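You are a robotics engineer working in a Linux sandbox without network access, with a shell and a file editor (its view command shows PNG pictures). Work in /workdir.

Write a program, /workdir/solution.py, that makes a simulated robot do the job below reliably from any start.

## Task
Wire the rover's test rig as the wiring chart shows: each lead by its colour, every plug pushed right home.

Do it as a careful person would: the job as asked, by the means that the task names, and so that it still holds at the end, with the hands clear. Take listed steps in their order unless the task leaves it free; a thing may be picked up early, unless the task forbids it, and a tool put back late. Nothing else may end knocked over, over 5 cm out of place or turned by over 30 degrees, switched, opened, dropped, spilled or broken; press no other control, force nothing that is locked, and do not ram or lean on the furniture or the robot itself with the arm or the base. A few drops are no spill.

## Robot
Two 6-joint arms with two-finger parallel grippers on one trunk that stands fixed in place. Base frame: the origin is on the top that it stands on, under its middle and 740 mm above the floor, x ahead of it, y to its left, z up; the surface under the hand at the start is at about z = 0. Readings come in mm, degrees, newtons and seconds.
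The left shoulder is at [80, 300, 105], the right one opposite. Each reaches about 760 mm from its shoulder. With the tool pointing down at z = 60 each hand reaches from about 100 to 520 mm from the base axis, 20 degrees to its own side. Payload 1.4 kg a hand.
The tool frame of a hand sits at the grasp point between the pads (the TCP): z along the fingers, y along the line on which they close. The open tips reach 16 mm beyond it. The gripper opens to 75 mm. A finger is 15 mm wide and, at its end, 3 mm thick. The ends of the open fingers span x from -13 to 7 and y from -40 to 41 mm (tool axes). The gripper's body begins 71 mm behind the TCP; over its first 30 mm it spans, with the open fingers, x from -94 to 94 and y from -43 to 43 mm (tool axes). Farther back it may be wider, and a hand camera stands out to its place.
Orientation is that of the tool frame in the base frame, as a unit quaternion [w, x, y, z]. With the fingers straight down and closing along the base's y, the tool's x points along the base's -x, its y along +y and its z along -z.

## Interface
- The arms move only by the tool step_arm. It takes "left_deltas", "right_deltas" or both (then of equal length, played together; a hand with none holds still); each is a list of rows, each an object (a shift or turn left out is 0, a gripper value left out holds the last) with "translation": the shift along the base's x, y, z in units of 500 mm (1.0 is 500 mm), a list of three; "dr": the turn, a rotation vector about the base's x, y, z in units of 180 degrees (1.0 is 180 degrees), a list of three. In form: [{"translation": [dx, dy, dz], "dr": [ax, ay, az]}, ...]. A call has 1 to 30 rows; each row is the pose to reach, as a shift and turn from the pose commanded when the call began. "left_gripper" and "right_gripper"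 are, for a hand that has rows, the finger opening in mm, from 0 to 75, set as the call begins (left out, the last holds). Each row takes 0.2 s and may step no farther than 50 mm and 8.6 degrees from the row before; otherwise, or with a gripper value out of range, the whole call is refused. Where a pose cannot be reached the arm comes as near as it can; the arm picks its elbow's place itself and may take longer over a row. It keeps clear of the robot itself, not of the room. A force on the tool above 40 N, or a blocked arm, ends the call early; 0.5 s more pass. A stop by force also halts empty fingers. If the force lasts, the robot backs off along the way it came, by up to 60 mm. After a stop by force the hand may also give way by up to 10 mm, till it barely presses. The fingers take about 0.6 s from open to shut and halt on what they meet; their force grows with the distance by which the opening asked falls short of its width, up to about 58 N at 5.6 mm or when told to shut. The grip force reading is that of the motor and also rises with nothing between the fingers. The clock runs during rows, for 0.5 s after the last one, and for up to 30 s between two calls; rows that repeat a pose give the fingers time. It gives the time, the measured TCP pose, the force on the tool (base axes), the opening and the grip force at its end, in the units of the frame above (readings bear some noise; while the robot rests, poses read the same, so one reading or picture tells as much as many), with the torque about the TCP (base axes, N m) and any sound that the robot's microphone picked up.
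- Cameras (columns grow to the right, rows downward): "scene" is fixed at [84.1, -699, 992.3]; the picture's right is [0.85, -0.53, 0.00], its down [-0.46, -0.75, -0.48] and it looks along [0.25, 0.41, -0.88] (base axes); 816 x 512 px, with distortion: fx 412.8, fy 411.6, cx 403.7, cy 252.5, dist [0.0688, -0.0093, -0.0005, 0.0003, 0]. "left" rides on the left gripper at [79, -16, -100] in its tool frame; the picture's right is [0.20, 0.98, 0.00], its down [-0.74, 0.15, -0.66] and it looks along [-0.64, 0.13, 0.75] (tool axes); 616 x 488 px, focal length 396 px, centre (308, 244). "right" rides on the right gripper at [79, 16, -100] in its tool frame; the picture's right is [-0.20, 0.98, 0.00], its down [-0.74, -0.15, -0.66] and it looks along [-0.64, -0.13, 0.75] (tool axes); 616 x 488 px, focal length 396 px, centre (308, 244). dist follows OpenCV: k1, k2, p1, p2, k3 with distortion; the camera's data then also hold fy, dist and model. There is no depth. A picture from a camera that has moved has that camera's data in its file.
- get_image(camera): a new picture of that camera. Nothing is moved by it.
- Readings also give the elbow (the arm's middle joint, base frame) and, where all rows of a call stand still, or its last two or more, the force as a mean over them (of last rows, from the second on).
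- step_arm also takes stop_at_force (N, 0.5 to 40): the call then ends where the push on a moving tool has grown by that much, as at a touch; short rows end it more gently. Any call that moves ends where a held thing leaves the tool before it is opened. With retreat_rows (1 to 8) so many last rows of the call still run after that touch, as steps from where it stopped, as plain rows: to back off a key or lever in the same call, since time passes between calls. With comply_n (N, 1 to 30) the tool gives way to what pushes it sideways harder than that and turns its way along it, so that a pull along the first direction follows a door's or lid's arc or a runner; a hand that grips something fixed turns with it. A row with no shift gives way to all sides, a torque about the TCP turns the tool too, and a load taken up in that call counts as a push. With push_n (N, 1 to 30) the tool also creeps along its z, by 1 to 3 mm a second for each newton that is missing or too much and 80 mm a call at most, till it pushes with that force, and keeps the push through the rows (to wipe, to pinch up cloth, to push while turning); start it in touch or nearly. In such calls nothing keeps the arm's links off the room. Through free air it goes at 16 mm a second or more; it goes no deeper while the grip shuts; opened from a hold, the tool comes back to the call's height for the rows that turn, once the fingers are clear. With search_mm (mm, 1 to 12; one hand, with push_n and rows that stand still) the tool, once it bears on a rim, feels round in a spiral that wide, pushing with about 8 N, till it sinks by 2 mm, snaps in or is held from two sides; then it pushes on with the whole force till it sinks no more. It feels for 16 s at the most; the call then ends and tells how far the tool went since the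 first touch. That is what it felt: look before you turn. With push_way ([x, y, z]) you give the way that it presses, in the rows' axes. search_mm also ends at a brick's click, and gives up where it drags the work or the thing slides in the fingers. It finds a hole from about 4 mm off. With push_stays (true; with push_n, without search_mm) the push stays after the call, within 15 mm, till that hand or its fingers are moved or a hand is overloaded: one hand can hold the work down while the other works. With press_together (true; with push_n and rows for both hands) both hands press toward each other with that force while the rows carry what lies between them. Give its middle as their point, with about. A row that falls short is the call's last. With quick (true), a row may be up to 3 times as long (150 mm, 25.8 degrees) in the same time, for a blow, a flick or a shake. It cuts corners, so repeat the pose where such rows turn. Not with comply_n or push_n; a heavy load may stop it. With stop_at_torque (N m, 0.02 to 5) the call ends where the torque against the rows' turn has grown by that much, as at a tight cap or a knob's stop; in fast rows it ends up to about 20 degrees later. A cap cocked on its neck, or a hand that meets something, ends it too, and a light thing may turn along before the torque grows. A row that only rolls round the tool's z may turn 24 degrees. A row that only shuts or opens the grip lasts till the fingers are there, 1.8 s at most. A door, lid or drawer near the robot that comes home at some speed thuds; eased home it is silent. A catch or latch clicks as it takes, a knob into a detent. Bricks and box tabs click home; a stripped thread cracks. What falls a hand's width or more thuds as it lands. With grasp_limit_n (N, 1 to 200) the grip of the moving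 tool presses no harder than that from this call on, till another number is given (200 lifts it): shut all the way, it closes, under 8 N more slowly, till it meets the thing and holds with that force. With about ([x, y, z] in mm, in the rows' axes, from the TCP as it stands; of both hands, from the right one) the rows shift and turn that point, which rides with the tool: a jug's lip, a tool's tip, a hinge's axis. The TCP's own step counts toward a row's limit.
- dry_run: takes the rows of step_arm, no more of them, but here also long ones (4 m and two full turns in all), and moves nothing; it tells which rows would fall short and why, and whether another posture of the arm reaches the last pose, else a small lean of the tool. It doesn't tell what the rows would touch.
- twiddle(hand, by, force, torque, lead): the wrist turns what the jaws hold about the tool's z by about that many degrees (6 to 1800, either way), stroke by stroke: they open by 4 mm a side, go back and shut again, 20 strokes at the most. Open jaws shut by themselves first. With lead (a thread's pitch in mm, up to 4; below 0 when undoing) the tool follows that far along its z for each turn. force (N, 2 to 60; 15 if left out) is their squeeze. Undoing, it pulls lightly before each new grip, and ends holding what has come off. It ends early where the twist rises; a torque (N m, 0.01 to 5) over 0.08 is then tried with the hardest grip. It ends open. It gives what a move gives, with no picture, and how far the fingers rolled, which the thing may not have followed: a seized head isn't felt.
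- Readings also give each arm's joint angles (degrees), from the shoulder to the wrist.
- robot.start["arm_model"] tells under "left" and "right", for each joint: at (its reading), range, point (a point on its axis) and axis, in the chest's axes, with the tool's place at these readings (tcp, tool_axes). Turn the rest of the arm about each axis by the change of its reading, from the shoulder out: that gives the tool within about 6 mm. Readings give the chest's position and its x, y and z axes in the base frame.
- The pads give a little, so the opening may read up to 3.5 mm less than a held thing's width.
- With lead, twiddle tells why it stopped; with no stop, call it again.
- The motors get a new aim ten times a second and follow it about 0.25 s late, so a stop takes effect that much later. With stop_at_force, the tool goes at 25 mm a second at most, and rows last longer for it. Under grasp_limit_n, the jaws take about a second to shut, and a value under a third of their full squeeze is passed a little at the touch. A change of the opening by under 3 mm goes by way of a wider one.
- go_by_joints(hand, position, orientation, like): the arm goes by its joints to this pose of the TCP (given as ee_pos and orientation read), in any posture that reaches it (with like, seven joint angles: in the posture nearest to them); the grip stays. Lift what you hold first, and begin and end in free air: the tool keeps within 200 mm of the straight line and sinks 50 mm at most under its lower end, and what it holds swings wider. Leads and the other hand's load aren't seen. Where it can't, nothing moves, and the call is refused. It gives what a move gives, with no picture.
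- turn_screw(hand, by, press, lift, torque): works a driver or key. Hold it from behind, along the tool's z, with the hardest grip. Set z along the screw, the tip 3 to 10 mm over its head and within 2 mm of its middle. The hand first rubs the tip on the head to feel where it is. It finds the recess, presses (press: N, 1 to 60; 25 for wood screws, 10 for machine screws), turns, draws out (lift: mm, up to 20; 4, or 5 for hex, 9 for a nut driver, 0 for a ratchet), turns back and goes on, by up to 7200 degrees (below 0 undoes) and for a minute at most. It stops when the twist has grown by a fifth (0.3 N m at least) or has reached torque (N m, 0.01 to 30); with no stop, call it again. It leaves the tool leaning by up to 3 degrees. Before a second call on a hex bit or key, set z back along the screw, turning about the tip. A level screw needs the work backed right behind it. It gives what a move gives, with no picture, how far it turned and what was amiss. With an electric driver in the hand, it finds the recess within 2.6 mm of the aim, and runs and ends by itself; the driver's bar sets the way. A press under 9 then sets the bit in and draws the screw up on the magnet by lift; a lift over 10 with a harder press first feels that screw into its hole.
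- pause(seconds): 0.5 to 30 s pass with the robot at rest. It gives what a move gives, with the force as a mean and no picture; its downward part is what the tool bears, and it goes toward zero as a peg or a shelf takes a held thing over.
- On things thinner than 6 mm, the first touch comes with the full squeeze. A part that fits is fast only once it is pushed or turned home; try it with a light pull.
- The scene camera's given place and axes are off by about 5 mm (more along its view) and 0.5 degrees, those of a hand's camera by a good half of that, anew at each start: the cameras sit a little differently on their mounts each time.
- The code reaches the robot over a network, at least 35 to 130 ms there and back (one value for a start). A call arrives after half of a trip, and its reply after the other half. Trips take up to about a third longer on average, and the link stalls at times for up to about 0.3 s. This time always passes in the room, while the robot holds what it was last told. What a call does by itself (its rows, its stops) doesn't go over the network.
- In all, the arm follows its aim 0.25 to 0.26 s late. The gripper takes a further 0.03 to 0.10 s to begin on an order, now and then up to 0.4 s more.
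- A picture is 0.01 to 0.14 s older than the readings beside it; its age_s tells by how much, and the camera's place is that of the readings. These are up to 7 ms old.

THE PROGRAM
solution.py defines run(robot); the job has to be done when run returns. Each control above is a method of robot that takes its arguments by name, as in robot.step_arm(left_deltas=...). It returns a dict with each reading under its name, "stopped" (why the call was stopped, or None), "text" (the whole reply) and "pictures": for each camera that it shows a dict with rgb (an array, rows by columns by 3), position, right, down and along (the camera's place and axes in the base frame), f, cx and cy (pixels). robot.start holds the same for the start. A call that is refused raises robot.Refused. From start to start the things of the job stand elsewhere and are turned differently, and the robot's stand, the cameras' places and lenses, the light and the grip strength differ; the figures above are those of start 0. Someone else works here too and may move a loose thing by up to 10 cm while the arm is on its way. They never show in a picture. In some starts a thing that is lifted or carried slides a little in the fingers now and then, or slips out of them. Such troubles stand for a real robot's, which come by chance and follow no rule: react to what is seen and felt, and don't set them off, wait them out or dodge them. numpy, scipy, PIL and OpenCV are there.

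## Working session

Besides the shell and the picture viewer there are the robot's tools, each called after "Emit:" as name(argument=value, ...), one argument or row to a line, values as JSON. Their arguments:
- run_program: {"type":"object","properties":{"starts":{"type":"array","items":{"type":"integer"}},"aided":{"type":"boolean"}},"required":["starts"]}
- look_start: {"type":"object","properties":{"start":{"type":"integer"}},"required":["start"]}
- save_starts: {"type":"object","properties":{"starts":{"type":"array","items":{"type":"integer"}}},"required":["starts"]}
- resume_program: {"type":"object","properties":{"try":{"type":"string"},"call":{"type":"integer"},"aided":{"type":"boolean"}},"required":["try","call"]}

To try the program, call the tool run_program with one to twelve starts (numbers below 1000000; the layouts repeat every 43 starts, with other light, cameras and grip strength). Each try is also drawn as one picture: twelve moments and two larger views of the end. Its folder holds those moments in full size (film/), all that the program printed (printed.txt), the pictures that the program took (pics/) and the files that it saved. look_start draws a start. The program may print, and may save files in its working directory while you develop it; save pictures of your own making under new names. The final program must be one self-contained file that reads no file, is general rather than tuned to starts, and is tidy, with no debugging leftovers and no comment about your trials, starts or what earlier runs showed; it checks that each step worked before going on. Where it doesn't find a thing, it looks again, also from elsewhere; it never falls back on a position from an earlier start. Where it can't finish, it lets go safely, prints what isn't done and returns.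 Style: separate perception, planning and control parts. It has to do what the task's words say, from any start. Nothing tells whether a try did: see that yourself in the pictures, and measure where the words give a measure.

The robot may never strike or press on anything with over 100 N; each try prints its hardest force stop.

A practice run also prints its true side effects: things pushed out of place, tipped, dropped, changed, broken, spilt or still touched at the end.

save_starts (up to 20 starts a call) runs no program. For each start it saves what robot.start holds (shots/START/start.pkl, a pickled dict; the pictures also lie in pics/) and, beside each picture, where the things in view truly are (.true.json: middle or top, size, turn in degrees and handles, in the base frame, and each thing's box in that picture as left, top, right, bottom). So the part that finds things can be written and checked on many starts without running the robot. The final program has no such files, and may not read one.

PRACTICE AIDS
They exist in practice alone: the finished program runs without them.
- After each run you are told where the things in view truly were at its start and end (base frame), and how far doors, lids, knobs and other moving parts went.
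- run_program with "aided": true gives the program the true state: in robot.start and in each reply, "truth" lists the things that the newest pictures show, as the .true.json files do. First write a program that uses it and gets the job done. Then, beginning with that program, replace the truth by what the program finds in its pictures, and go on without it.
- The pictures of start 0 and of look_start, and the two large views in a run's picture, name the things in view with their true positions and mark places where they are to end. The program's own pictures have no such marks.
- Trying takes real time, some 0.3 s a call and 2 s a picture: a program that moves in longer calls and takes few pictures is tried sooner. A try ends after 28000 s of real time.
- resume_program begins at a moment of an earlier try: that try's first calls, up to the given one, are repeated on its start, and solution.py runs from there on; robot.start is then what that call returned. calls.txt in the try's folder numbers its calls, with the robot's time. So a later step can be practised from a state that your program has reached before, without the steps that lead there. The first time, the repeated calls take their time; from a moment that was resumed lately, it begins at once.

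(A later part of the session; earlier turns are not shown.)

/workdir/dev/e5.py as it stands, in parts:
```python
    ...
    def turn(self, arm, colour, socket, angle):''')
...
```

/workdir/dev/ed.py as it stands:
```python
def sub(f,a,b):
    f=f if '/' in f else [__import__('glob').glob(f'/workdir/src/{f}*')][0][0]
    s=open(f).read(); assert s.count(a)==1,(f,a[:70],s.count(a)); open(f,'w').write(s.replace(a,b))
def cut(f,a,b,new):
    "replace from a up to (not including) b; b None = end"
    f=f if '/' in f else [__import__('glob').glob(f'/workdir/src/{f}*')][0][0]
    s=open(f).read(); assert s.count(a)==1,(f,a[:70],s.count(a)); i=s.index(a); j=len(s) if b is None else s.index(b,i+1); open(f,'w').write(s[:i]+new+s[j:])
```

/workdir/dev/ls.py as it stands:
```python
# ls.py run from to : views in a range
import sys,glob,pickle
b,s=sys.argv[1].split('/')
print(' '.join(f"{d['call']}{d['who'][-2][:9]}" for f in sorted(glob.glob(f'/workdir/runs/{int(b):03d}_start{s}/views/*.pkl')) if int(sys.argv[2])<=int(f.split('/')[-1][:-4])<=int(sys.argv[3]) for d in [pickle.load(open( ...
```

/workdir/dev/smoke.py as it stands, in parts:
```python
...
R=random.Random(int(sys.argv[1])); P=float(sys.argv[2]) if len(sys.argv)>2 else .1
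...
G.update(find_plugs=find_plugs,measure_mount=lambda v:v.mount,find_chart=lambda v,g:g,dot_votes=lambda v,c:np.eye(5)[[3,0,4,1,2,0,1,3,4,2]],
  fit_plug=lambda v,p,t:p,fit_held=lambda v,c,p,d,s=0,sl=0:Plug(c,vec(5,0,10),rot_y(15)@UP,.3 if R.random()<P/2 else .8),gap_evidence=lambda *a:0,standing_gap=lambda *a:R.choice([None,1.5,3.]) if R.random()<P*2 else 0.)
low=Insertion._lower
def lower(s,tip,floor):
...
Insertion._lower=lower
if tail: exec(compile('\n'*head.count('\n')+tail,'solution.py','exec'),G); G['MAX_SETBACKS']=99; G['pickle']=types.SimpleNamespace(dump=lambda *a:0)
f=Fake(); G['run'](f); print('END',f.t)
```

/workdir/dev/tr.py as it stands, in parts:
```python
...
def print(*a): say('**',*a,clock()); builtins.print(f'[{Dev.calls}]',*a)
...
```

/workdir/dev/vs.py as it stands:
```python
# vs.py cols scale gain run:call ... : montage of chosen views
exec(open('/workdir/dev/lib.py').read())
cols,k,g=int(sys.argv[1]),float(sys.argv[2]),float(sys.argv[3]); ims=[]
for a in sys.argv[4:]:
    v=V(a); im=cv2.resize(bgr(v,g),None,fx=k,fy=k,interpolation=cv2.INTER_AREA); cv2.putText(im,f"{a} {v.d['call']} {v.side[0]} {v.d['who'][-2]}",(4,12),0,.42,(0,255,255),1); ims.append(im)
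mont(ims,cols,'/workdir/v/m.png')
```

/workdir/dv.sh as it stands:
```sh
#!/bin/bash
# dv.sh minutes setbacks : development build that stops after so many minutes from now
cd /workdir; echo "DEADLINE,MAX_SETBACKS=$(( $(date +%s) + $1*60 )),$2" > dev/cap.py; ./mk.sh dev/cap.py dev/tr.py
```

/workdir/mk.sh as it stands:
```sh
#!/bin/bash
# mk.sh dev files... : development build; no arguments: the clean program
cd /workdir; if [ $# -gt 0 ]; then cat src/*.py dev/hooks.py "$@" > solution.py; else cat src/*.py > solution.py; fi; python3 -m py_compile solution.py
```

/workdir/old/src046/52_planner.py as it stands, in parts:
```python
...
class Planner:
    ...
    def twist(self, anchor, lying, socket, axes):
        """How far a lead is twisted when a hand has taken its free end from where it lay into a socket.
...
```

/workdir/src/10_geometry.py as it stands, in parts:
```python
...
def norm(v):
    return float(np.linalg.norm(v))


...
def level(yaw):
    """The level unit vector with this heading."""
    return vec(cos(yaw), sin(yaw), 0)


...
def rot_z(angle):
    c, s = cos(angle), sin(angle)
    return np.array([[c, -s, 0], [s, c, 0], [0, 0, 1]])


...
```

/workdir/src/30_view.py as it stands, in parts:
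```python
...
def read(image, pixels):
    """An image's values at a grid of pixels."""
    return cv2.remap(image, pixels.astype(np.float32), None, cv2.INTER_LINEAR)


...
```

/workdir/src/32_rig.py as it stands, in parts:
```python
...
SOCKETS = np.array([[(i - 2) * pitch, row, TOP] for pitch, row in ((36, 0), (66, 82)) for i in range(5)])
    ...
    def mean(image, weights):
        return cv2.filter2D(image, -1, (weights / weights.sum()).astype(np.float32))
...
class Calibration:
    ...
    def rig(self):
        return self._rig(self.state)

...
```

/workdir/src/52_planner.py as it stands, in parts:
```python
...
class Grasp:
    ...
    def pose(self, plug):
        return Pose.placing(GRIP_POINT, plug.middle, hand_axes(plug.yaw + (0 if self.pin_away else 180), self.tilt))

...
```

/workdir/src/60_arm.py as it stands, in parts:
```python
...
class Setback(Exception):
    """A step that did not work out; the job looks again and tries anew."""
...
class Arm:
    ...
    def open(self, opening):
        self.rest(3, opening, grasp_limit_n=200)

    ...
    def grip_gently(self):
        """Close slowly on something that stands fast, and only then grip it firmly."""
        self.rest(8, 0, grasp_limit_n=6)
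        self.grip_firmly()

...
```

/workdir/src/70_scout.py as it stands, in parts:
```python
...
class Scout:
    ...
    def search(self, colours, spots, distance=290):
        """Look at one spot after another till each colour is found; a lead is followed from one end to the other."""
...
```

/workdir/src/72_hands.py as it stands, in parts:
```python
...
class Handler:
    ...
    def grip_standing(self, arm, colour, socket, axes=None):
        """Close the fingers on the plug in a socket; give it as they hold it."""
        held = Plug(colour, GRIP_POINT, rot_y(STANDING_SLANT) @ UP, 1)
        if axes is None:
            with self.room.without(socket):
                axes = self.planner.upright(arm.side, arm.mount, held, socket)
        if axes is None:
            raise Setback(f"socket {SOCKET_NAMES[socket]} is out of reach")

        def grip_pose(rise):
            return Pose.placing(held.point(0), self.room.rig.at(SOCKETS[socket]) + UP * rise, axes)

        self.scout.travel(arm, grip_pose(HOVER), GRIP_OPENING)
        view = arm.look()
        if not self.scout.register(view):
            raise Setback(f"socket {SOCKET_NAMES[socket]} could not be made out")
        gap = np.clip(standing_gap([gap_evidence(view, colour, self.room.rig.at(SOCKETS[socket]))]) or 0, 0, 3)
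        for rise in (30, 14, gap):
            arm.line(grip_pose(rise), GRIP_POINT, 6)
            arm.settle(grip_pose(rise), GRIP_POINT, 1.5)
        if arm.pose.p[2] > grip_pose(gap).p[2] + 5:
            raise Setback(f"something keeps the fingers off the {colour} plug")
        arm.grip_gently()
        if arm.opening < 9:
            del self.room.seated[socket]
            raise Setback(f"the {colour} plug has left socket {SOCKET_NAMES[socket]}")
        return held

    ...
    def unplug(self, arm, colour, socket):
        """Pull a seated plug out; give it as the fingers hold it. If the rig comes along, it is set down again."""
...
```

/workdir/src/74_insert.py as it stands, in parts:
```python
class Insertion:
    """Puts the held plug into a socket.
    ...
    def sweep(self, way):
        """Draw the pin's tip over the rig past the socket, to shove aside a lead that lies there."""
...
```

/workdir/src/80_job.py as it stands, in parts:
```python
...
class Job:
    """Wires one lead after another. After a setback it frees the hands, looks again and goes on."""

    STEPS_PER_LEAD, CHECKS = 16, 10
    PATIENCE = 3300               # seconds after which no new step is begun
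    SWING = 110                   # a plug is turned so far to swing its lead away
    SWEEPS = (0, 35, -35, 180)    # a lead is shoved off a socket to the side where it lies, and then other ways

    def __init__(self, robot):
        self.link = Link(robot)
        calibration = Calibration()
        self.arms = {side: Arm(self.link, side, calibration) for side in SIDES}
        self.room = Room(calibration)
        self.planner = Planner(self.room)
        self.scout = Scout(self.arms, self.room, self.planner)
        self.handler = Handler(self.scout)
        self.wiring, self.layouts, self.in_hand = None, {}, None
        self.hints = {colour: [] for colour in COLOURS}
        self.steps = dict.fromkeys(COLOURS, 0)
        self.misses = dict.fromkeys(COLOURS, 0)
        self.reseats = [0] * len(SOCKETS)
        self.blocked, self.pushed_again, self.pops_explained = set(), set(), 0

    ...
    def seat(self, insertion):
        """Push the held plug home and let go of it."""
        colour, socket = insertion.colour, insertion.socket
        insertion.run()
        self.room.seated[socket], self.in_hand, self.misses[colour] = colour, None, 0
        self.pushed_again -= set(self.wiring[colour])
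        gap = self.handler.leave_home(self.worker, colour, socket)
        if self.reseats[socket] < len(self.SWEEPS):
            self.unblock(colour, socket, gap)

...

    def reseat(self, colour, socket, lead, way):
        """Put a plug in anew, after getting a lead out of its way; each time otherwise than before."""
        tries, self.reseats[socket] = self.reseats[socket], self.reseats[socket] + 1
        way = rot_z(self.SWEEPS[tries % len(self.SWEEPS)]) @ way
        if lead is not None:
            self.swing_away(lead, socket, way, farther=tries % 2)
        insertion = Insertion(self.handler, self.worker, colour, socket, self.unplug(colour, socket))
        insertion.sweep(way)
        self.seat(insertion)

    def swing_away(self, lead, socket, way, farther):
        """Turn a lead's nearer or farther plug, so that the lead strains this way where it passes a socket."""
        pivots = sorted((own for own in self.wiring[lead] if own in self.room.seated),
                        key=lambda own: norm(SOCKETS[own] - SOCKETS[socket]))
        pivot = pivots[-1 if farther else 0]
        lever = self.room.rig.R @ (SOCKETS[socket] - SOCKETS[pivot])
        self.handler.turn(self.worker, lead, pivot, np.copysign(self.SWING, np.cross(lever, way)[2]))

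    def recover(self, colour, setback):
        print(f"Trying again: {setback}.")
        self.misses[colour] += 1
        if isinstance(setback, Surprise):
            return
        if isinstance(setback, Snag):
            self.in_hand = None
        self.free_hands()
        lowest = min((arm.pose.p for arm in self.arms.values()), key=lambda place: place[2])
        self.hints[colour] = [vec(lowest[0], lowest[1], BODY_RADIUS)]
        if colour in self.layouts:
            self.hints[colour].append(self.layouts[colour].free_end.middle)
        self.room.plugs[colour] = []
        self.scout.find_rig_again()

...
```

```bash
cd /workdir/dev; python3 ls.py 47/22 340 540; python3 ls.py 47/19 380 460;python3 ls.py 47/9 440 530; python3 ls.py 47/1 340 420; python3 vs.py 3 0.7 1.5 47/22:351 47/22:406 47/22:433 47/22:445 47/22:511 47/19:419 47/1:378 47/9:491 47/9:507 2>&1 | tail -1
```

```text
349il 351il 365il 387g 390push_agai 406g 409look_unde 411turn 430g 433unplug 450il 463il 475il 492g 495push_agai 511g 514push_agai 533g 537inspect 539pick
392il 419g 422push_agai 438g 441look_unde 443look_unde 445look_unde 447turn
453il 469il 491g 494push_agai 507g 510push_agai 526g 530inspect
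351il 378g 381push_agai 397g 400push_agai 414g 417inspect 419pick
```

View /workdir/v/m.png

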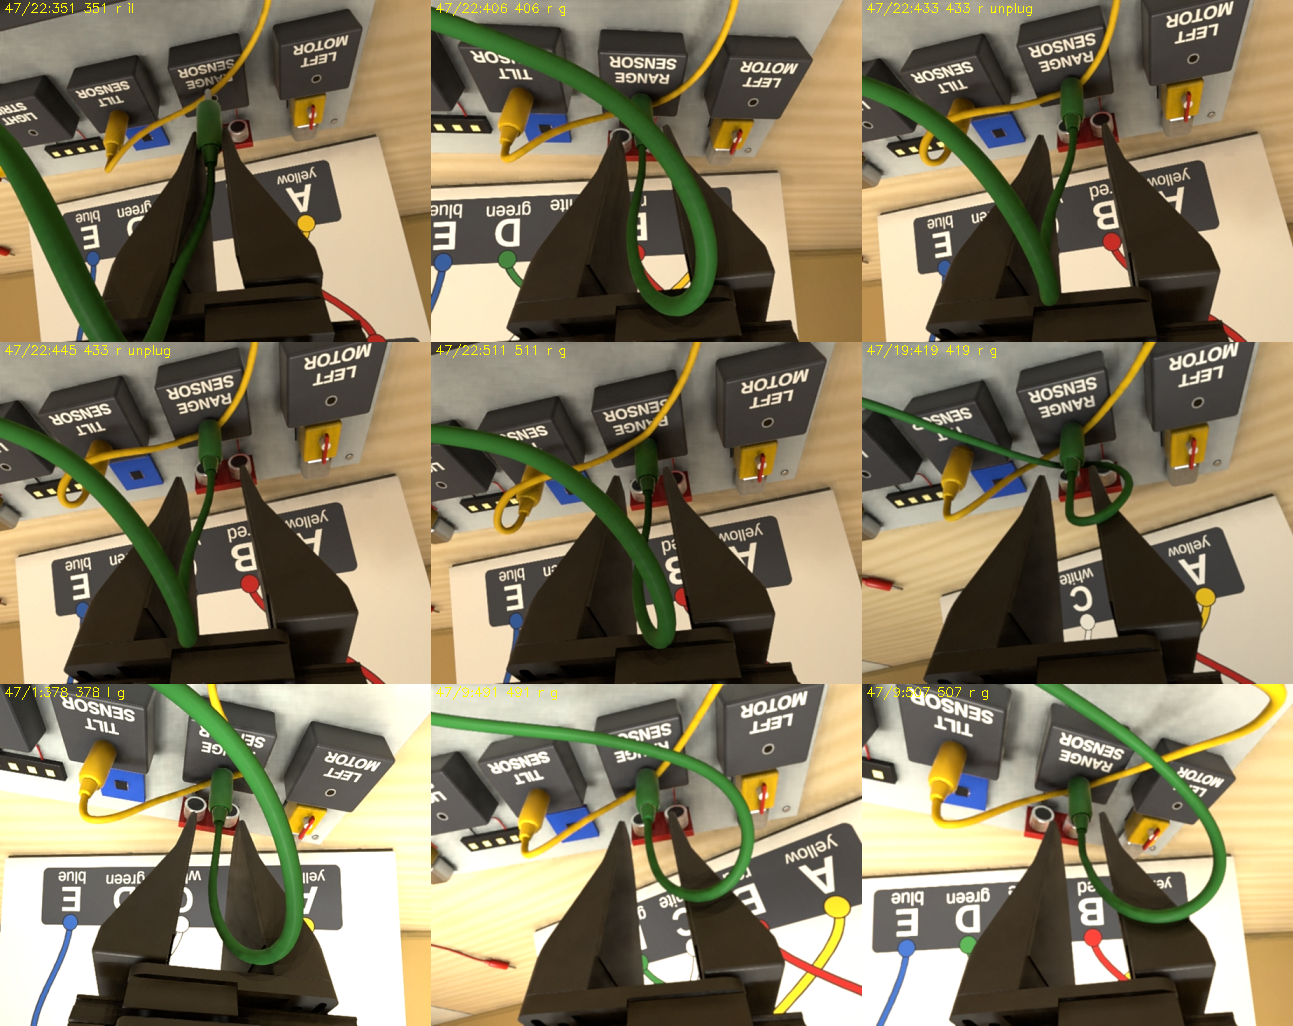

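```bash
cd /workdir/dev; cat > e6.py <<'E'
from ed import *
sub('80','''    SWEEPS = (0, 35, -35, 180)    # a lead is shoved off a socket to the side where it lies, and then other ways
''','''    SWEEPS = (0, 0, 35, 180, -35)     # from the way that suggests itself, the ways in which a socket is swept
''')
sub('80','''        self.reseats = [0] * len(SOCKETS)
''','''        self.reseats, self.swings = [0] * len(SOCKETS), [0] * len(SOCKETS)
''')
sub('80','if self.reseats[socket] < len(self.SWEEPS):','if self.reseats[socket] < 4:')
cut('80','    def reseat','    def recover','''    def reseat(self, colour, socket, lead, way):
        """Put a plug in anew, after moving a lead off its socket.

        The lead is first moved toward its own sockets, which raises its arch; after that, to the side where it lies.
        """
        tries, self.reseats[socket] = self.reseats[socket], self.reseats[socket] + 1
        way = rot_z(self.SWEEPS[tries % len(self.SWEEPS)]) @ way
        if lead is not None:
            inward = self.room.rig.R @ (SOCKETS[list(self.wiring[lead])].mean(axis=0) - SOCKETS[socket])
            way = -way if tries == 0 and way @ inward < 0 else way
            self.swing_away(lead, socket, way)
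        insertion = Insertion(self.handler, self.worker, colour, socket, self.unplug(colour, socket))
        insertion.sweep(way)
        self.seat(insertion)

    def swing_away(self, lead, socket, way):
        """Twist a lead by its plugs, so that it strains this way where it passes a socket.

        The part near a plug follows that plug's turn. Either plug will do, and both are turned to undo a twist.
        """
        pivots = sorted((own for own in self.wiring[lead] if own in self.room.seated),
                        key=lambda own: norm(SOCKETS[own] - SOCKETS[socket]))
        lever = self.room.rig.R @ (SOCKETS[socket] - SOCKETS[pivots[0]])
        before, self.swings[socket] = self.swings[socket], np.copysign(self.SWING, np.cross(lever, way)[2])
        pivots = pivots if self.reseats[socket] % 2 else pivots[::-1]
        for pivot in pivots[:2 if before * self.swings[socket] < 0 else 1]:
            self.handler.turn(self.worker, lead, pivot, self.swings[socket])

''')
sub('80','''    PATIENCE = 3300               # seconds after which no new step is begun
    SWING = 110                   # a plug''','''    PATIENCE = 3300                   # seconds after which no new step is begun
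    SWING = 110                       # a plug''')
sub('/workdir/dev/smoke.py',"low=Insertion._lower","G['lead_at_foot']=(lambda f:lambda v,c,h:(f(v,c,h),(R.choice(c),level(R.random()*360)) if c and R.random()<.7 else None)[1])(lead_at_foot)\nlow=Insertion._lower")
sub('/workdir/dev/smoke.py',"R.choice([None,1.5,3.]) if R.random()<P*2 else 0.","R.choice([None,3.,3.]) if R.random()<P*5 else 0.")
E
python3 e6.py; cd ..; ./mk.sh; python3 dev/lint.py; ./dv.sh 100 30; (OMP_NUM_THREADS=1 timeout 250 python3 dev/smoke.py 3 .12 2>&1 | tail -25 | cut -c1-160); grep -c -E "TURN" /tmp/smoke/log.txt; grep -E "UNDER|TURN|sweep|rig stands" /tmp/smoke/log.txt | head -20 | cut -c1-120
```

```text
undefined set()
unused []
attrs {'multivariate_normal', 'from_quat', 'as_rotvec', 'discard', 'Refused', 'default_rng', 'from_matrix', 'as_matrix'}
long [] 2566
[56] Trying again: the yellow plug is not where it was seen.
[199] Trying again: something keeps the fingers off the yellow plug.
[207] Trying again: the yellow plug is not where it was seen.
[295] Trying again: something keeps the fingers off the yellow plug.
[311] Trying again: the right arm was stopped: force.
[399] Trying again: the right arm was stopped: force.
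[624] Trying again: something keeps the fingers off the green plug.
[882] Trying again: something keeps the fingers off the white plug.
[1107] Trying again: something keeps the fingers off the red plug.
[1235] Trying again: something keeps the fingers off the blue plug.
[1322] Trying again: something keeps the fingers off the blue plug.
[1371] Trying again: something keeps the fingers off the yellow plug.
[1398] Trying again: something keeps the fingers off the red plug.
[1428] Trying again: something keeps the fingers off the yellow plug.
[1458] Trying again: something keeps the fingers off the yellow plug.
[1488] Trying again: something keeps the fingers off the yellow plug.
[1511] Trying again: something keeps the fingers off the yellow plug.
[1541] Trying again: something keeps the fingers off the green plug.
[1564] Trying again: something keeps the fingers off the yellow plug.
[1587] Trying again: something keeps the fingers off the yellow plug.
[1617] Trying again: something keeps the fingers off the yellow plug.
[1619] Not done, since not every plug was seen to be right home. Still to be wired: none.
END 2027.9000000000053
0
[1390] UNDER A 3.0 ('red', 48) true 
[1417] UNDER A 0.0 ('red', -76) true 
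[1447] UNDER A 0.0 None true 
[1477] UNDER A 0.0 ('green', -59) true 
[1530] UNDER A 0.0 ('blue', -41) true 
[1606] UNDER A 0.0 ('red', 10) true 
```

```bash
cd /workdir; python3 - <<'E'
import re,glob,numpy as np
D=[]
for f in sorted(glob.glob('runs/04[467]_*/log.txt')):
    L=open(f).read().splitlines()
    for i,l in enumerate(L):
        if '> push_again' in l and 'press' in L[i+1]:
            m=re.search(r'step (\S+) depth (\S+) w (\S+)',L[i+1]); D.append((14-float(m.group(2))+float(m.group(1)),float(m.group(3))))
D=np.array(D); print(len(D),np.percentile(D[:,0],[0,1,5,25,50,75,95,99,100]).round(1)); print(np.sort(D[:,0])[-12:].round(1)); print(np.sort(D[:,1])[[0,1,2,3,-6,-5,-4,-3,-2,-1]])
E
sed -i 's/^if tail: exec/Arm.LAG=Arm.LAG*0.02\nif tail: exec/' dev/smoke.py; (OMP_NUM_THREADS=1 timeout 250 python3 dev/smoke.py 4 .12 2>&1 | tail -12 | cut -c1-160); grep -E "UNDER|TURN|sweep|rig stands" /tmp/smoke/log.txt | head -20 | cut -c1-120
```

```text
302 [-3.6 -2.9 -2.2 -1.1 -0.2  0.8  2.9  4.9  8.8]
[3.3 3.4 3.8 3.9 3.9 4.4 4.5 4.7 4.9 5.  5.8 8.8]
[10.6 10.6 10.6 10.7 11.6 11.6 11.7 11.7 11.8 11.9]
[1016] Trying again: the white plug would not go into socket LIGHT STRIP.
[1033] Trying again: the white plug has left socket C.
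[1312] Trying again: the blue plug would not go into socket E.
[1355] Trying again: the fingers did not close on the blue plug alone.
[1666] Trying again: the white plug lies out of reach.
[1871] Trying again: socket RIGHT MOTOR could not be made out.
[2044] Trying again: the green plug has left socket RANGE SENSOR.
[2216] Trying again: the right arm was stopped: force.
[2494] Trying again: the green plug has left socket RANGE SENSOR.
[2643] Trying again: the yellow plug has left socket TILT SENSOR.
[2766] Not done, since it has taken too long. Still to be wired: none.
END 3391.0999999999926
[414] UNDER RANGE SENSOR 3.0 None true 
[425]    rig stands True
[425] > sweep [-1.  -0.2  0. ]
[549]    rig stands True
[634] UNDER D 0.0 ('yellow', 102) true 
[723] UNDER RANGE SENSOR 0.0 ('yellow', 120) true 
[1890] UNDER A 3.0 ('red', 61) true 
[1910] TURN red -110.0 twist nan yaws [] z [] |  t2350 w49 c50
[1921]    rig stands True
[1921] > sweep [ 0.9 -0.3  0. ]
[1975] UNDER A 0.0 ('blue', 99) true 
[2009] UNDER D 0.0 ('red', -69) true 
[2016] UNDER RANGE SENSOR None ('blue', 44) true 
[2037] TURN blue -110.0 twist nan yaws [] z [] |  t2501 w56 c57
[2137] UNDER RANGE SENSOR 3.0 ('red', 41) true 
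[2158] TURN red 110.0 twist nan yaws [] z [] |  t2652 w61 c61
[2178] TURN red 110.0 twist nan yaws [] z [] |  t2681 w61 c62
[2189]    rig stands True
[2189] > sweep [ 1.  -0.1  0. ]
[2307] UNDER RANGE SENSOR None ('blue', -142) true 
```

```bash
cd /workdir/dev; cat > e7.py <<'E'
from ed import *
sub('72','''        if arm.pose.p[2] > grip_pose(gap).p[2] + 5:
            raise Setback(f"something keeps the fingers off the {colour} plug")
        arm.grip_gently()
        if arm.opening < 9:''','''        arm.grip_gently()
        if arm.opening < 9 and arm.pose.p[2] > grip_pose(0).p[2] + 4:
            raise Setback(f"the fingers did not get down round the {colour} plug")
        if arm.opening < 9:''')
E
python3 e7.py; cd ..; ./mk.sh; python3 dev/lint.py | tail -1; ls runs | python3 -c "
import sys,re,collections
L=collections.defaultdict(list)
for l in sys.stdin:
    m=re.match(r'(\d+)_start(\d+)',l)
    if m: L[int(m.group(2))%43].append(int(m.group(1)))
print(sorted(((v[-3:],k) for k,v in L.items()),key=lambda x:x[0][-1])); print([k for k in range(43) if k not in L])"; ./dv.sh 92 24; pgrep -fa python | head; df -h /workdir | tail -1
```

```text
long [] 2566
[([8, 15], 31), ([42], 0), ([42], 10), ([42], 11), ([42], 2), ([42], 4), ([42], 5), ([42], 7), ([15, 30, 43], 20), ([43], 14), ([43], 18), ([42, 44], 3), ([43, 44], 17), ([43, 44], 26), ([43, 44, 45], 12), ([43, 46], 21), ([44, 46], 37), ([46], 29), ([44, 46, 47], 22), ([30, 46, 47], 28), ([17, 42, 47], 8), ([44, 46, 47], 1), ([44, 46, 47], 6), ([42, 46, 47], 9), ([44, 46, 47], 13), ([44, 46, 47], 15), ([44, 46, 47], 16), ([44, 46, 47], 19), ([47], 33), ([47], 40)]
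[23, 24, 25, 27, 30, 32, 34, 35, 36, 38, 39, 41, 42]
/dev/vda        252G  7.1G   75G   9% /
```

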